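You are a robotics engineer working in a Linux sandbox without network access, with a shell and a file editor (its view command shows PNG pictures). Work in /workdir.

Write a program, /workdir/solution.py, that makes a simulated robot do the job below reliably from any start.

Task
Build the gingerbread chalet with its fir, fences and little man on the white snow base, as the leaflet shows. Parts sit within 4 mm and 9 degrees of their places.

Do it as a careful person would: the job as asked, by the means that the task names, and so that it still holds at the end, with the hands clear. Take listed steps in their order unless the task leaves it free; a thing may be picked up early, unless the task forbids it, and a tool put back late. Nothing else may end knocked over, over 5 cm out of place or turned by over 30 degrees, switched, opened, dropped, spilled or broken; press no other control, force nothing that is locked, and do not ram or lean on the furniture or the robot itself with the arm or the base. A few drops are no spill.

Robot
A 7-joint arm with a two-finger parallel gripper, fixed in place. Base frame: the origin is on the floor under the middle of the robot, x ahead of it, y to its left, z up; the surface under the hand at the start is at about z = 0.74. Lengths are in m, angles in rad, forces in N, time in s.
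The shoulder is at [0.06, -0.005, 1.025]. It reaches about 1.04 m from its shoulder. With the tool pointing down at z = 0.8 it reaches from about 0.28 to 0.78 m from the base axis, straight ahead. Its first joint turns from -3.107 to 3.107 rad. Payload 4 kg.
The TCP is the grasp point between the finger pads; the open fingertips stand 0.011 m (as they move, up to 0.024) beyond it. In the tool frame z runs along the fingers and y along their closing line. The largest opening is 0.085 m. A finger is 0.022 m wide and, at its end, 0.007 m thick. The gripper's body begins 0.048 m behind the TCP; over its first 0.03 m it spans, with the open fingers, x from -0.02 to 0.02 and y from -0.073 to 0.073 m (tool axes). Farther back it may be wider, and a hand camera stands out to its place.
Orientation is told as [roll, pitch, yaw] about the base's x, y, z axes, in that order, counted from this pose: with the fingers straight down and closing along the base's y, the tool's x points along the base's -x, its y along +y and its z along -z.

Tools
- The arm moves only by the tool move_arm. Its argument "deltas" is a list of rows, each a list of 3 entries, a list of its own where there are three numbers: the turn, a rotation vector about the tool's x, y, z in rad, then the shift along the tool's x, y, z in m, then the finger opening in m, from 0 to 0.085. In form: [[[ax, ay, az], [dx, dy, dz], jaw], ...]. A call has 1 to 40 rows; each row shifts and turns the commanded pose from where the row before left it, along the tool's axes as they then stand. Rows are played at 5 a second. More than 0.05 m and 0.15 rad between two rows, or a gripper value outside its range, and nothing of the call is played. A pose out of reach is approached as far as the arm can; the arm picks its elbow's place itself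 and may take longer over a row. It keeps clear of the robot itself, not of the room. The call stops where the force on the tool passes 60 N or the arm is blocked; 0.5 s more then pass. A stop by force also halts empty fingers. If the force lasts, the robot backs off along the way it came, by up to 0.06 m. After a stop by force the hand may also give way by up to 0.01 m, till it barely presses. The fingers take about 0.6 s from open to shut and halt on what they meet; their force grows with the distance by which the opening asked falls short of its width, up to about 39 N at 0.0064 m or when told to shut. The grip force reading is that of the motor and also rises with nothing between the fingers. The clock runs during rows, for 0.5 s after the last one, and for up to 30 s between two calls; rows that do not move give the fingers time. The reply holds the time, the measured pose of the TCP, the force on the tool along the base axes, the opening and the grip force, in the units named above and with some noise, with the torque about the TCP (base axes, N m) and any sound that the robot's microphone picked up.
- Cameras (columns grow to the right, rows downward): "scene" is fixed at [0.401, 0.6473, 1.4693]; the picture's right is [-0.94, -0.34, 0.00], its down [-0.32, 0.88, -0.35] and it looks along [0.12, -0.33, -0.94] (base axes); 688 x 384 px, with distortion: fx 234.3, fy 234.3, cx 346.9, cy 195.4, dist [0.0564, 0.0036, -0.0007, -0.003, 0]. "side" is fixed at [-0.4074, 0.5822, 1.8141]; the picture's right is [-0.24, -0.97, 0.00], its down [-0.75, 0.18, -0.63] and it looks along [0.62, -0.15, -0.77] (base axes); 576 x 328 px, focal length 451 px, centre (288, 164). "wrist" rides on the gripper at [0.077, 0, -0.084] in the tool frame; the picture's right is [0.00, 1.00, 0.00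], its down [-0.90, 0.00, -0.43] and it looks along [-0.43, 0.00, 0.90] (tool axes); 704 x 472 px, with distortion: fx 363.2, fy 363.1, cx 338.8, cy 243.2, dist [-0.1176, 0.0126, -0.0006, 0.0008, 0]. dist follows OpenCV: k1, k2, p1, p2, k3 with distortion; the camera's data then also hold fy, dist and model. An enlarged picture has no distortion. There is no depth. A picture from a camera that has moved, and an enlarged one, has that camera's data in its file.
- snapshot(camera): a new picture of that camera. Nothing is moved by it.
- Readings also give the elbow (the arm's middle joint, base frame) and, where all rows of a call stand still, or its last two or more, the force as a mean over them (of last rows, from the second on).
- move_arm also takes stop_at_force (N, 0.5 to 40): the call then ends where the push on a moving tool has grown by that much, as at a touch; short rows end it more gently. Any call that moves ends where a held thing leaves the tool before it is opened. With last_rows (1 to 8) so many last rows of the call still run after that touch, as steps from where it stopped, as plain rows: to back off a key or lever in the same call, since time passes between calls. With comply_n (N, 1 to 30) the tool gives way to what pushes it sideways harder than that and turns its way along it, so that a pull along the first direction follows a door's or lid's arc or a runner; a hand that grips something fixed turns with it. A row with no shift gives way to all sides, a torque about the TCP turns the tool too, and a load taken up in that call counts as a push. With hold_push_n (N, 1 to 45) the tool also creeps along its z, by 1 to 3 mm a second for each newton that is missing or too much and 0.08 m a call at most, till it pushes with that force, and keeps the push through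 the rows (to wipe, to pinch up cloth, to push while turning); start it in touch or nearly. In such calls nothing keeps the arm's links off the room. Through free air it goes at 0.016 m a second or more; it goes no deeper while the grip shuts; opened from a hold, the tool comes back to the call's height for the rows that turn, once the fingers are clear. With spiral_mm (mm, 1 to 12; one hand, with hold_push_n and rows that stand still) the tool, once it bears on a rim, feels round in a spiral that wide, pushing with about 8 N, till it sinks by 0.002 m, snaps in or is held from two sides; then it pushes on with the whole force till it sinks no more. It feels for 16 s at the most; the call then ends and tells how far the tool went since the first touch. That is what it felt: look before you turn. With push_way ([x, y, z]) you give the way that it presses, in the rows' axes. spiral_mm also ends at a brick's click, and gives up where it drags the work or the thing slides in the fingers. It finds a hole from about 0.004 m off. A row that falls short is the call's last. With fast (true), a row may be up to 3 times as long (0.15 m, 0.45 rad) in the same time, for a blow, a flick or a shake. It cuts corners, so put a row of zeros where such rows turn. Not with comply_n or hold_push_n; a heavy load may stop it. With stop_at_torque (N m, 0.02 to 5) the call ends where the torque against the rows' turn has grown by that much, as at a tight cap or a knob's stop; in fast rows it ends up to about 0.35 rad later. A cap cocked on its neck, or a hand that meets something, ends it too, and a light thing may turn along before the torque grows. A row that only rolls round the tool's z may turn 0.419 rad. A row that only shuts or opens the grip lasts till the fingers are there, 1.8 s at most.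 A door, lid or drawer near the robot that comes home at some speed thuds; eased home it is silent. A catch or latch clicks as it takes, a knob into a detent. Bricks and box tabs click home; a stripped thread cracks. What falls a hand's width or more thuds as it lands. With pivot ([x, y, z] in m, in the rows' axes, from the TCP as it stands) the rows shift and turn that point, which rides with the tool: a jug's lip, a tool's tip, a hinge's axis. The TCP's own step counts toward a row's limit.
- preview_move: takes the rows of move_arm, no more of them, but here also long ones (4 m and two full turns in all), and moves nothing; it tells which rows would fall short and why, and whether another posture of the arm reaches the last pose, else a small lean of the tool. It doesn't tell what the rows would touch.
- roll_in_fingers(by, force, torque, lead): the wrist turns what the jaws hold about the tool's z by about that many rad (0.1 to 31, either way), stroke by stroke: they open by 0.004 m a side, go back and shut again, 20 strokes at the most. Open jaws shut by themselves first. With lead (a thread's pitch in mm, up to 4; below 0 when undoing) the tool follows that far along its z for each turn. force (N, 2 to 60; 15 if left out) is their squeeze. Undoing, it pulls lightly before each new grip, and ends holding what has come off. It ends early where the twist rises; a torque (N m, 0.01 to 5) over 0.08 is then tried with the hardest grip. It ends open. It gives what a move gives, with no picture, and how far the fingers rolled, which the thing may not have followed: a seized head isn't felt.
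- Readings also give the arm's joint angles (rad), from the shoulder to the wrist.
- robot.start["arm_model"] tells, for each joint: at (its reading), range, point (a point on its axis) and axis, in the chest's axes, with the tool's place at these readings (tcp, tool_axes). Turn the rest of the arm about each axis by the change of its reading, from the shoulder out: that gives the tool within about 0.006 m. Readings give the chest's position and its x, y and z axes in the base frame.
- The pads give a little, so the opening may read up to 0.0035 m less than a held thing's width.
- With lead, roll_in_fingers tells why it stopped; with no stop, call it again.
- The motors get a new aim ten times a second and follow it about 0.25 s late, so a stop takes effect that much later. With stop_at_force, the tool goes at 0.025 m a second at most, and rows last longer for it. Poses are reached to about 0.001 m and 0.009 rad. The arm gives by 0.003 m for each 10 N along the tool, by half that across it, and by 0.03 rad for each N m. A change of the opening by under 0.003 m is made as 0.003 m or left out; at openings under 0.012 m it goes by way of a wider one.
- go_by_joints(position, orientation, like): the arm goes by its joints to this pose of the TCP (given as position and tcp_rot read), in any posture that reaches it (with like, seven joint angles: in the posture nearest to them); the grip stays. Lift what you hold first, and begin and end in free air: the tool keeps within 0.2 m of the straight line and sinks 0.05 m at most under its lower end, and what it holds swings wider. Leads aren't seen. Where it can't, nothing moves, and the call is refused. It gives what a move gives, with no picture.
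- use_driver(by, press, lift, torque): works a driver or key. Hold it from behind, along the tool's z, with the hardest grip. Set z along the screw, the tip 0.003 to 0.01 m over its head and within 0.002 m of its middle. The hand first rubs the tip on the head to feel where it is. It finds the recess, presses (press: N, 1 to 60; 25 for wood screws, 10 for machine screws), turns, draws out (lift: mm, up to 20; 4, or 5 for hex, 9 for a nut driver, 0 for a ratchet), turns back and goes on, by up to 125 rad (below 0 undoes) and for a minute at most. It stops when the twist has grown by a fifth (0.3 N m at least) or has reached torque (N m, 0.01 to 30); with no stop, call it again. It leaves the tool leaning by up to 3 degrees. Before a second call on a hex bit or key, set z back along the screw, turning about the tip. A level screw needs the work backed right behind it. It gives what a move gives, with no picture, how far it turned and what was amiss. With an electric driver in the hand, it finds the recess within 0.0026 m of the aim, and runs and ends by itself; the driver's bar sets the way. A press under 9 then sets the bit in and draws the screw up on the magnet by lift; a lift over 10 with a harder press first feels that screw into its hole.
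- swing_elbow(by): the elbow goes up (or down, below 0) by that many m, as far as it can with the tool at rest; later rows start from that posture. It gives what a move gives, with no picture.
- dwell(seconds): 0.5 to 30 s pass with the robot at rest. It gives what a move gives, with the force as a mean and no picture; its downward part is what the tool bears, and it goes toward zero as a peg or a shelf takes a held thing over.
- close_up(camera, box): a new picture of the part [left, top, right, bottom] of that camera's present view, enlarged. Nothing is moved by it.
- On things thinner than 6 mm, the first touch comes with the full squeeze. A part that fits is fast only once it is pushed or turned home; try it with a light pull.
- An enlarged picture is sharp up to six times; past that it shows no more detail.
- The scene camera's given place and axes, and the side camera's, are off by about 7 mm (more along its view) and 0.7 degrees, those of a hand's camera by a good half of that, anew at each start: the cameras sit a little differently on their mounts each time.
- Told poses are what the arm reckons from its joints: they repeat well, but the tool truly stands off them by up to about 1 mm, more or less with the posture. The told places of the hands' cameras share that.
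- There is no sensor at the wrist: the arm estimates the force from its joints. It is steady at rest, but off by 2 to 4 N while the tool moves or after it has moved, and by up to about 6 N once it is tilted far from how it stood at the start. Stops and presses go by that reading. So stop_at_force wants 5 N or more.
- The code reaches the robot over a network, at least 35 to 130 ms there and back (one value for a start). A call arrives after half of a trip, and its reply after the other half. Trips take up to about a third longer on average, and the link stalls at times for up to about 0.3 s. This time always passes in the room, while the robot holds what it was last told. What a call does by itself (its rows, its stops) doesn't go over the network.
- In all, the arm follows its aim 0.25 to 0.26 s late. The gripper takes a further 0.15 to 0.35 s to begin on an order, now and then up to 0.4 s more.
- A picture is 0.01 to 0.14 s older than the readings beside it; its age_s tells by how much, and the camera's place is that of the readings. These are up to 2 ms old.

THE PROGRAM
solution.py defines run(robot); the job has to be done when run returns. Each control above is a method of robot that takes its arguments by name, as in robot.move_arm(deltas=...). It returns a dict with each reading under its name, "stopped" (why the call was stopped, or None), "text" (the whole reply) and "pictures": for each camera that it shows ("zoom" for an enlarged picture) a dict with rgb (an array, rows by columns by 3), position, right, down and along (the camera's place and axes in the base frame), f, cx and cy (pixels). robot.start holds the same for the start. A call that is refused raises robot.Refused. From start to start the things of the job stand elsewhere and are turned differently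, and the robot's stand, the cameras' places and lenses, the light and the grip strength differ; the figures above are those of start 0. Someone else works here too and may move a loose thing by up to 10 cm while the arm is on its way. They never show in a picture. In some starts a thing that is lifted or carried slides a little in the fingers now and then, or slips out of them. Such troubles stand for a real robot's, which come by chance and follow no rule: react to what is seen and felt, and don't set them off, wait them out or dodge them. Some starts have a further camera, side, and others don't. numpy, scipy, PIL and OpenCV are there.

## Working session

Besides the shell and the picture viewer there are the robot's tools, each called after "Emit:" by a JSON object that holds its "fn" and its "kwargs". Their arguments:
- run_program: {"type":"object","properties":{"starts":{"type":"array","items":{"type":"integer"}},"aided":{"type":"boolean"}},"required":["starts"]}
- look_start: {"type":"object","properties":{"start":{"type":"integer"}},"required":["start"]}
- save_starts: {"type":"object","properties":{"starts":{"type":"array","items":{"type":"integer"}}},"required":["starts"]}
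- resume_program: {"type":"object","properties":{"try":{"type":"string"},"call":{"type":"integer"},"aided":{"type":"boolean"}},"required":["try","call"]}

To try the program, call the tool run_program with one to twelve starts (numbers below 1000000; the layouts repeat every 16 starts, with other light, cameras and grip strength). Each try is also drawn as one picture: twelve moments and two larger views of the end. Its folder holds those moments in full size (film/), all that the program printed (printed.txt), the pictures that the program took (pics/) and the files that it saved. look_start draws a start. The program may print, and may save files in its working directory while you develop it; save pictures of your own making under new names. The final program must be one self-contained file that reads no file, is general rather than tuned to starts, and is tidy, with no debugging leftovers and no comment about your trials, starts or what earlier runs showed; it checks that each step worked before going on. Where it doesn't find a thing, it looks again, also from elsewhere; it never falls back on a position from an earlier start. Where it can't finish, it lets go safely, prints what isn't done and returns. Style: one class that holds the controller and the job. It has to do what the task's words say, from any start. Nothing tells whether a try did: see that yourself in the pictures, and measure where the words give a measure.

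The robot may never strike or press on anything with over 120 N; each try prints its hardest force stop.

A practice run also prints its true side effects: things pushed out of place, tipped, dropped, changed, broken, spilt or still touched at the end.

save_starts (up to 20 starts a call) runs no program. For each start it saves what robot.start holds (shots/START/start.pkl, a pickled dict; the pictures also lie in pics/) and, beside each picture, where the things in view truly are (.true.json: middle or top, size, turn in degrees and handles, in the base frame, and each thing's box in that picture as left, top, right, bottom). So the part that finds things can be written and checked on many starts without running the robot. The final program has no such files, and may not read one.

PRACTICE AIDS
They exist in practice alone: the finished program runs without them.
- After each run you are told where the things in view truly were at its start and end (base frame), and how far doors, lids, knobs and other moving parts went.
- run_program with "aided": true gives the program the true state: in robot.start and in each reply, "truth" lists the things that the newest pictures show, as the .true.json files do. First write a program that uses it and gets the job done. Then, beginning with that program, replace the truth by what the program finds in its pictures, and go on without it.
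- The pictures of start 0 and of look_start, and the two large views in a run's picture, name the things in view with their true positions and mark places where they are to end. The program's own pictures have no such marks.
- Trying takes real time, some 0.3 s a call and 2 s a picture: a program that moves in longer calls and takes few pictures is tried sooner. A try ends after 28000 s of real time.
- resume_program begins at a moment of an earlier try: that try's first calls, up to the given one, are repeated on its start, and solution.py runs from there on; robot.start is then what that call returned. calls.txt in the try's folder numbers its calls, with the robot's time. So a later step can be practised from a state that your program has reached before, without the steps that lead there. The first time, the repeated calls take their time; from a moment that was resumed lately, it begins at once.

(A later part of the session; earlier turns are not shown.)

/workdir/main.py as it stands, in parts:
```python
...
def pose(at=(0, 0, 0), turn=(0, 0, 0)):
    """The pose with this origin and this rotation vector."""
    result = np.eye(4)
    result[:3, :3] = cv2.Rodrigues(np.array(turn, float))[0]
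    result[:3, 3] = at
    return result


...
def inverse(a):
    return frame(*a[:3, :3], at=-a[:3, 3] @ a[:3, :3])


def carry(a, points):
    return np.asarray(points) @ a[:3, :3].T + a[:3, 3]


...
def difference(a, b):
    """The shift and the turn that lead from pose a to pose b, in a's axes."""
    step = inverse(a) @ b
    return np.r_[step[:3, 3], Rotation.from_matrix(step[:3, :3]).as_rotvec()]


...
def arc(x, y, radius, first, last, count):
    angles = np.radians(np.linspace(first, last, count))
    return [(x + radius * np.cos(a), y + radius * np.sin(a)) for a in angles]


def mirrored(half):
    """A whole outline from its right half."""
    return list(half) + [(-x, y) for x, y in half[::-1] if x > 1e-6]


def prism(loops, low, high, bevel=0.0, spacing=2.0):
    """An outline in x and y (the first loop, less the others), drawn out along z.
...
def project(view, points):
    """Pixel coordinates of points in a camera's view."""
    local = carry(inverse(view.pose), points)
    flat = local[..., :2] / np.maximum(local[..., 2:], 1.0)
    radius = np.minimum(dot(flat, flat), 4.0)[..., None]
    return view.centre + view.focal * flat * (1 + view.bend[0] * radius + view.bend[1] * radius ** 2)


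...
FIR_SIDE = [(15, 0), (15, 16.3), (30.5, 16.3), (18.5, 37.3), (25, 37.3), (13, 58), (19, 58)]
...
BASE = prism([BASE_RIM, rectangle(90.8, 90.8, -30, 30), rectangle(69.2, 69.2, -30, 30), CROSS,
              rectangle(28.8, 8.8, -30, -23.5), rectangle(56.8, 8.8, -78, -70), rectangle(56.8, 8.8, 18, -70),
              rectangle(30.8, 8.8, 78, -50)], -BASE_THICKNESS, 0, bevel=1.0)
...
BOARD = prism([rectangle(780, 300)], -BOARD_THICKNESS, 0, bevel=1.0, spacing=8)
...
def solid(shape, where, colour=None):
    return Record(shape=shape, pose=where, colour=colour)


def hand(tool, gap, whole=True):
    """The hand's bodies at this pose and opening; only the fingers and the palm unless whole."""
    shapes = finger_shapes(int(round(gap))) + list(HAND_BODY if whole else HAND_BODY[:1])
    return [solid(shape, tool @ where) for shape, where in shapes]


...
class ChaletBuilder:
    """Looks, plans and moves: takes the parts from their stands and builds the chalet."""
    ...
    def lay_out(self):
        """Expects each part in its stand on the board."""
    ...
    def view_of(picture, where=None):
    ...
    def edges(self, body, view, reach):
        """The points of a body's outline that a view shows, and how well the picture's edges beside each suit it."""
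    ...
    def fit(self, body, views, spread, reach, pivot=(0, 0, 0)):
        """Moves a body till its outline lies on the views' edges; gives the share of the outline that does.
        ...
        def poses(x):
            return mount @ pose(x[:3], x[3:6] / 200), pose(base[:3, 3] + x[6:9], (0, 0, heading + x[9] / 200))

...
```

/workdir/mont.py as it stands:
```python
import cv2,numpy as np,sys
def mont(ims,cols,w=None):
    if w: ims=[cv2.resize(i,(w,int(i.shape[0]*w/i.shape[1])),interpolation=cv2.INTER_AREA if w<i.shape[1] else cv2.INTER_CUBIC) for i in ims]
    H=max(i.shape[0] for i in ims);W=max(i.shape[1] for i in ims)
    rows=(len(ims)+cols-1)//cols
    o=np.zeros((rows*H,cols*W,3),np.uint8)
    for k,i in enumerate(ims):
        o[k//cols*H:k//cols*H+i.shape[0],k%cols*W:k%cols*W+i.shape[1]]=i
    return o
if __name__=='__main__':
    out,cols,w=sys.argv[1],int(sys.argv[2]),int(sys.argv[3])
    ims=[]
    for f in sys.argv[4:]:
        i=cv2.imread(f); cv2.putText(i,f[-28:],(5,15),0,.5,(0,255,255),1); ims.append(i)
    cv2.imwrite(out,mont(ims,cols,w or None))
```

```bash
cd /workdir; cut -c1-220 runs/017_start0/log.txt; python3 mont.py v/g1.png 5 400 runs/017_start0/F00?.jpg
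```

```text
   78 fit1 L[1, 2, 3] gable 0.53/300 [1.20 -0.24 0.78][-4 -8 1]
   93 fit2 L[4, 5, 6] wall 0.69/210 [1.24 -0.73 0.90][-6 -7 1]
  109 fit3 L[7, 8, 9] roof 0.74/436 [1.34 -0.32 0.83][-3 -0 -0]
  126 fit4 L[10, 11, 12] lower_fir 0.71/361 [1.08 -0.16 -0.36][3 -6 3]
  144 fit5 L[13, 14, 15] upper_fir 0.81/370 [0.68 -0.12 -0.19][0 -3 -1]
  161 fit6 L[16, 17, 18] man 0.50/258 [0.67 -0.45 -0.56][4 -9 -3]
  179 fit7 L[19, 20, 21] fence 0.63/270 [1.13 0.56 -0.17][-9 5 -1]
  197 fit8 L[22, 23, 24] door 0.76/200 [0.20 0.12 -1.10][7 -40 1]
  222 fit9 L[25, 26, 27] candy 0.73/214 [-0.54 0.00 1.00][-1 1 -0]
```

View /workdir/v/g1.png

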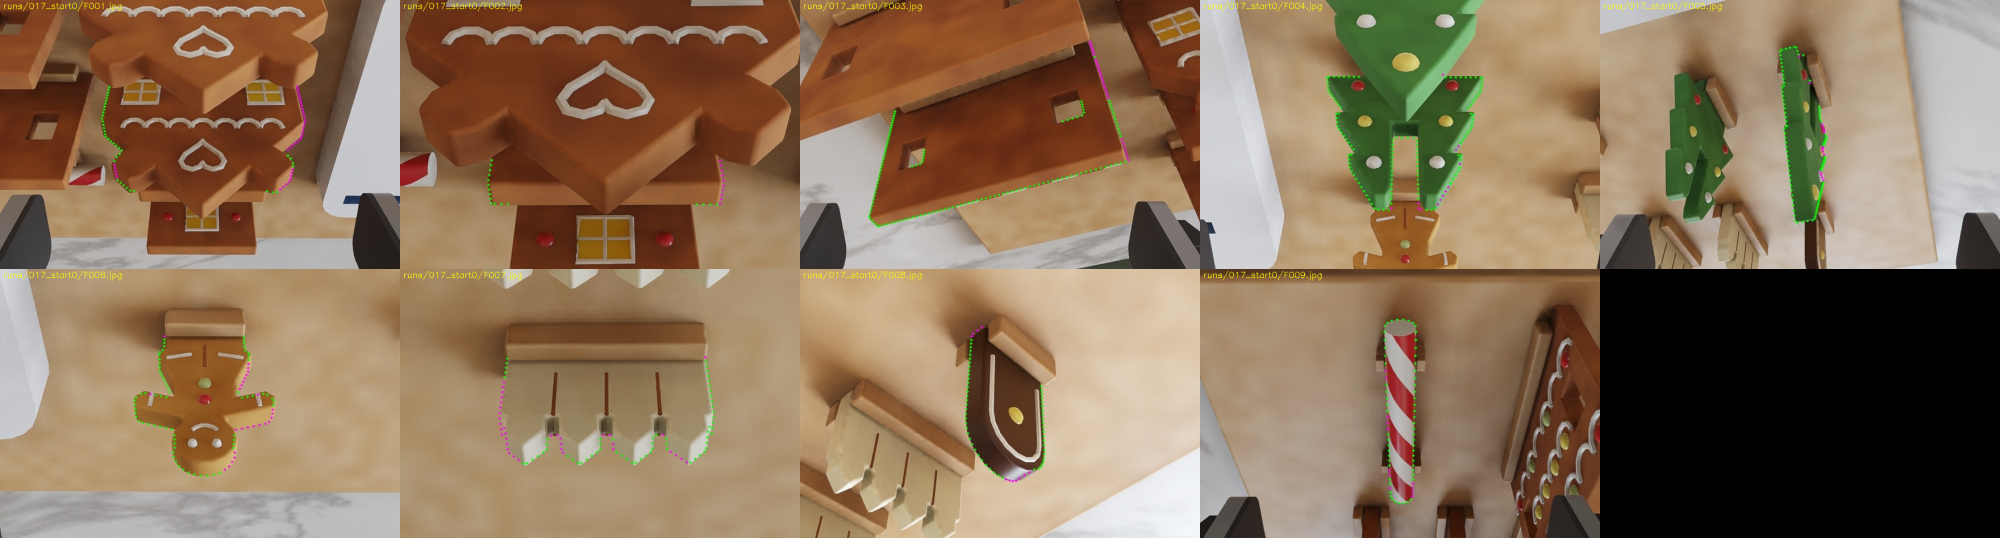

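```bash
cd /workdir; cat > off.py <<'E'
import pickle,sys,cv2,numpy as np
import main
from main import *
from mont import mont
class R:
    def __init__(s,n=0): s.start=pickle.load(open(f'shots/{n}/start.pkl','rb'))
def load(run,n):
    d=pickle.load(open(f'runs/{run}/F{n:03d}.pk','rb')); st=d['state']
    c=ChaletBuilder(R()); c.mount=st['mount']
    c.base=solid(BASE,st['base'],'snow')
    if st['board'] is not None:
        c.board=solid(BOARD,st['board'],'board'); c.lay_out()
        for p,(a,b,l,g) in zip(c.parts,st['parts']): p.pose,p.place,p.lost,p.grip=a,b,l,g
    views=[]
    for v in d['views']:
        rgb=cv2.imread(f"runs/{run}/L{v['n']:03d}.png")[:,:,::-1]
        w=c.view_of(dict(rgb=rgb,f=v['focal'],cx=v['centre'][0]+.5,cy=v['centre'][1]+.5),v['pose']); w.rgb=rgb; w.tool=v['tool']; w.gap=v['gap']; w.hand=hand(v['tool'],v['gap'],False); views.append(w)
    body=c.base if d['who']=='base' else c.board if d['who']=='board' else c.parts[d['who']]
    if st.get('held') is not None: c.held=c.parts[st['held']]
    return c,body,views,d
def wire(view,bodies,k=1.5,im=None):
    if im is None: im=cv2.resize(np.ascontiguousarray(view.rgb[:,:,::-1]),None,fx=k,fy=k,interpolation=cv2.INTER_CUBIC)
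    for body in bodies:
        s=body.shape
        for loop in s.loops:
            for z,col in ((s.low[2],(255,255,0)),(s.high[2],(0,255,255))):
                p=(project(view,carry(body.pose,np.c_[loop,np.full(len(loop),z)]))+.5)*k-.5
                cv2.polylines(im,[np.int32(p*16)],True,col,1,cv2.LINE_AA,4)
    return im
def f1(v,n=1): return '['+' '.join(f'{x:.{n}f}' for x in np.ravel(v))+']'
def d6(a,b):
    d=difference(a,b); return f1(d[:3],2)+f1(d[3:]*1000,0)
E
cat > t4.py <<'E'
from off import *
ims=[]
for n,k in ((1,0),(7,0),(6,0),(4,0)):
    c,b,vs,d=load('017_start0',n); p=b.pose
    s=c.fit(b,[vs[k]],(2,1,1.5,.01,.01,.005),5); print(b.kind,s,d6(p,b.pose))
    ims.append(wire(vs[k],[b],1.4))
cv2.imwrite('v/g1.png',mont(ims,2))
E
python3 t4.py
```

```text
gable 0.5128205128205128 [0.33 -1.27 2.54][0 2 1]
fence 0.6020408163265306 [1.15 0.35 0.10][1 1 0]
man 0.5625 [0.63 -0.32 -0.96][-3 -1 -1]
lower_fir 0.7348484848484849 [1.06 0.93 -1.39][-1 0 2]
```

View /workdir/v/g1.png

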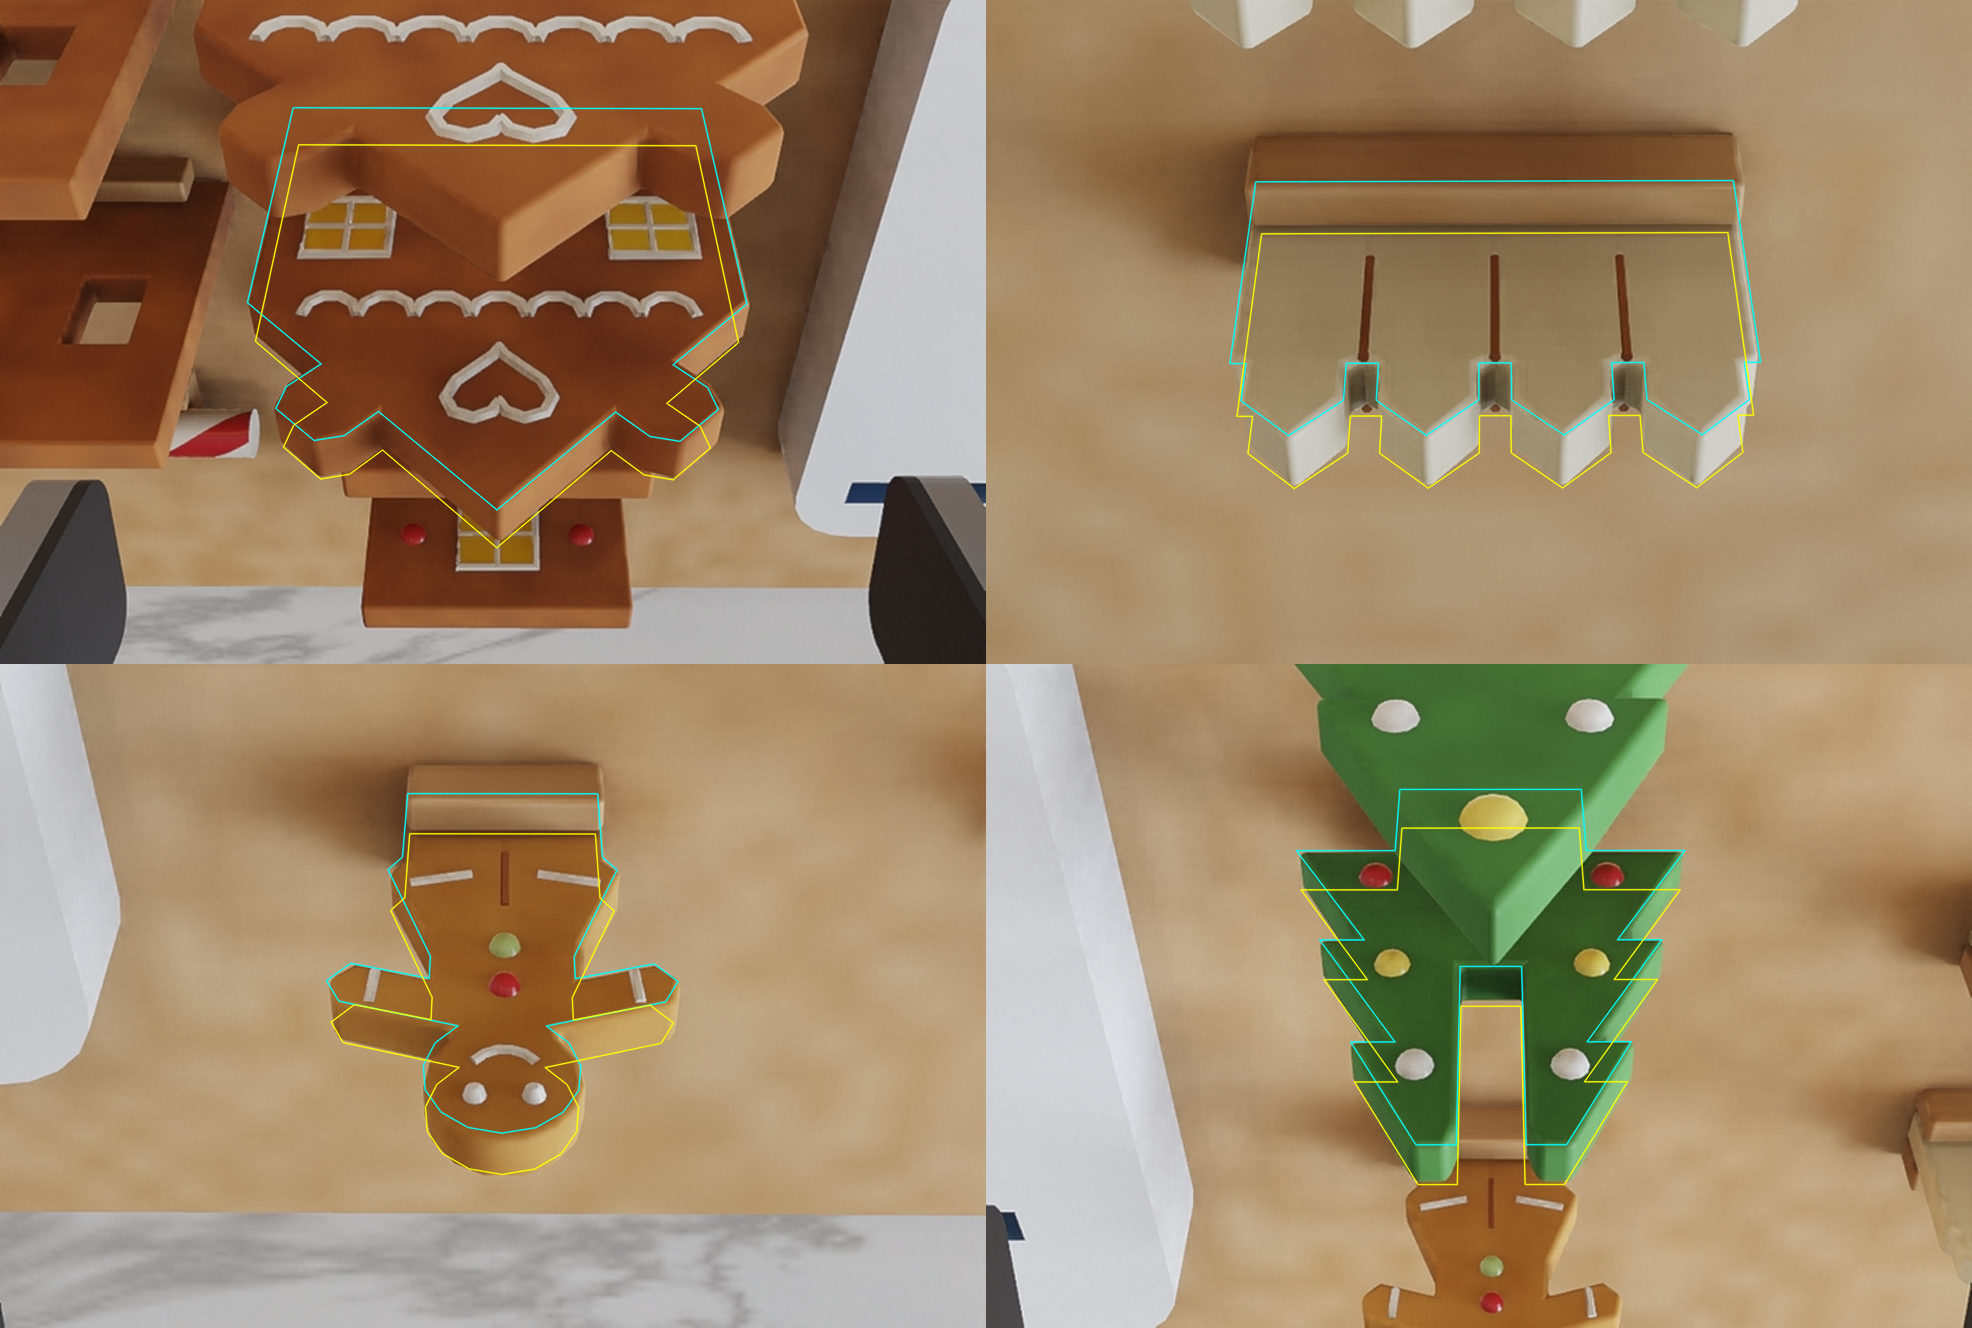

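```bash
cd /workdir; python3 - <<'E'
import json
t=json.load(open('shots/0/pics/000_scene.true.json')) if False else None
import glob
f=glob.glob('shots/0/**/*scene*.true.json',recursive=True)[0]
t=json.load(open(f)); t=t if isinstance(t,list) else t.get('things',t)
seen=set()
for x in t:
    if x['name'] not in seen: seen.add(x['name']); print(x['name'],x.get('size'))
E
cat > t5.py <<'E'
from off import *
HALF=dict(
 gable=[(45,0),(45,62),(30,77),(35.2,82.2),(36.3,87),(29.2,93.7),(24.5,92.7),(19.4,87.6),(1,106)],
 fence=[(28,0),(28,30.5),(26.3,30.5),(26.3,36),(21,41),(15.7,36),(15.7,30.5),(12.3,30.5),(12.3,36),(7,41),(1.7,36),(1.7,30.5)],
 man=[(15,0),(15,16),(17,19),(10,38),(10,42.5),(21,39.5),(24,43),(22,47)]+arc(0,60,10.2,-55,78,7),
 lower_fir=FIR_SIDE+[(9.5,76),(4.4,76),(4.4,43)],
 upper_fir=[(4.4,44),(4.4,0)]+FIR_SIDE+[(.5,94)],
 door=[(14,0)]+arc(0,40,14,0,80,6), wall=[(34,0),(34,58)])
src={'gable':1,'wall':2,'lower_fir':4,'upper_fir':5,'man':6,'fence':7,'door':8}
for kind,n in src.items():
    half0=np.array(HALF[kind],float); half=half0.copy(); t=5 if kind in('gable','wall') else 4; bev=.6
    c,b,vs,d=load('017_start0',n); poses=[]
    for v in vs:
        p=b.pose; c.fit(b,[v],(2,.5,1,.005,.005,.003),5); poses.append(b.pose); b.pose=p
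    P0=list(poses); N=len(half)
    for it in range(8):
        b.shape=prism([mirrored([tuple(x) for x in half])],-t,t,bevel=bev,spacing=1.0)
        A=[];B=[];W=[]
        for k,v in enumerate(vs):
            b.pose=poses[k]; e=c.edges(b,v,2.0 if it<3 else 1.2)
            if not e: continue
            off=np.linspace(-1,1,121)*e.span[0]; m=np.clip(e.strength,0,1.5)*np.exp(-.5*(off/(1.2 if it<3 else .6))**2); j=m.argmax(1)
            loc=carry(inverse(b.pose),e.points); o=e.outward@b.pose[:3,:3]
            for i in range(len(j)):
                jj=j[i]; s=e.strength[i]
                while 0<jj<120 and s[jj+1]>s[jj]: jj+=1
                while 0<jj<120 and s[jj-1]>s[jj]: jj-=1
                if s[jj]<.3 or abs(off[jj])>1.8: continue
                q=np.array([abs(loc[i,0]),loc[i,1]]); S=np.diff(half,axis=0); sh=np.clip(((q-half[:-1])*S).sum(1)/(S*S).sum(1),0,1); g=np.linalg.norm(q-half[:-1]-sh[:,None]*S,axis=1).argmin()
                row=np.zeros(2*N+6*len(vs)+1); oo=np.array([o[i,0]*np.sign(loc[i,0]),o[i,1]])
                row[2*g:2*g+2]=oo*(1-sh[g]); row[2*g+2:2*g+4]=oo*sh[g]; row[2*N+6*k:2*N+6*k+6]=np.r_[o[i],np.cross(loc[i],o[i])]
                row[-1]=-min(abs(o[i,2]),np.hypot(*o[i,:2]))
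                A.append(row);B.append(off[jj]);W.append(1/(.2**2+off[jj]**2*.5))
        A,B,W=map(np.array,(A,B,W))
        sig=np.r_[np.full(2*N,.5),np.tile([1.5,.4,.6,.004,.004,.003],len(vs)),.2]
        sig[:2*N][np.repeat(half0[:,1]==0,2)]=1e-3
        if kind in('gable','wall','fence','door','man'): sig[2]=1e-3
        dr=np.r_[(half-half0).ravel(),np.concatenate([difference(a,p) for a,p in zip(P0,poses)]),bev-.6]
        x=np.linalg.solve(A.T*W@A/3+np.diag(sig**-2.),A.T*W@B/3-dr/sig**2)
        half+=x[:2*N].reshape(-1,2); bev+=x[-1]; poses=[p@pose(x[2*N+6*k:][:3],x[2*N+6*k+3:][:3]) for k,p in enumerate(poses)]
    print(kind,'bevel %.2f'%bev,'rms %.2f'%np.sqrt(np.mean(B**2)),len(B),[tuple(float(round(a,1)) for a in p) for p in half])
E
python3 t5.py
```

```text
snow base [0.24, 0.18, 0.026]
gingerbread gable [0.09, 0.01, 0.107]
gingerbread wall [0.068, 0.01, 0.058]
gingerbread roof [0.116, 0.078, 0.008]
white chocolate fence [0.056, 0.008, 0.04]
candy stick [0.013, 0.013, 0.11]
chocolate door [0.028, 0.008, 0.054]
fir half with a split top [0.062, 0.008, 0.076]
fir half with a split foot [0.062, 0.008, 0.094]
gingerbread man [0.048, 0.008, 0.07]
chalet board [0.78, 0.3, 0.025]
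gable bevel 1.01 rms 0.39 425 [(45.0, -0.0), (45.0, 61.4), (30.1, 76.8), (35.5, 81.7), (37.0, 87.2), (29.2, 94.0), (24.7, 92.6), (19.3, 87.2), (0.6, 105.8)]
wall bevel 0.64 rms 0.21 327 [(34.0, -0.0), (34.0, 57.5)]
lower_fir bevel 0.93 rms 0.13 677 [(15.0, 0.0), (14.9, 16.1), (30.4, 16.0), (19.2, 37.3), (25.4, 36.9), (14.2, 58.4), (19.5, 57.7), (10.1, 76.6), (4.8, 75.4), (4.6, 42.6)]
upper_fir bevel 0.84 rms 0.28 680 [(4.3, 44.0), (4.4, 0.0), (15.0, 0.0), (14.7, 15.9), (30.5, 15.3), (18.9, 37.3), (25.3, 36.5), (14.0, 58.2), (19.6, 57.6), (0.1, 94.0)]
man bevel 0.87 rms 0.30 404 [(15.0, 0.0), (15.0, 16.2), (17.1, 18.7), (9.6, 37.5), (10.4, 42.1), (20.8, 39.2), (24.3, 42.2), (23.0, 47.1), (5.9, 51.8), (8.7, 54.4), (9.7, 58.2), (10.4, 62.1), (8.9, 66.1), (5.9, 69.0), (2.5, 70.8)]
fence bevel 0.69 rms 0.21 337 [(28.0, 0.0), (28.0, 30.2), (26.1, 30.5), (26.8, 35.5), (20.9, 41.5), (15.6, 36.0), (15.9, 30.2), (12.3, 30.3), (12.6, 35.6), (6.9, 41.5), (1.7, 36.0), (1.7, 30.3)]
door bevel 1.04 rms 0.24 334 [(14.0, 0.0), (14.0, 40.0), (13.3, 43.8), (12.0, 47.7), (9.2, 50.2), (6.0, 52.3), (2.3, 53.7)]
```

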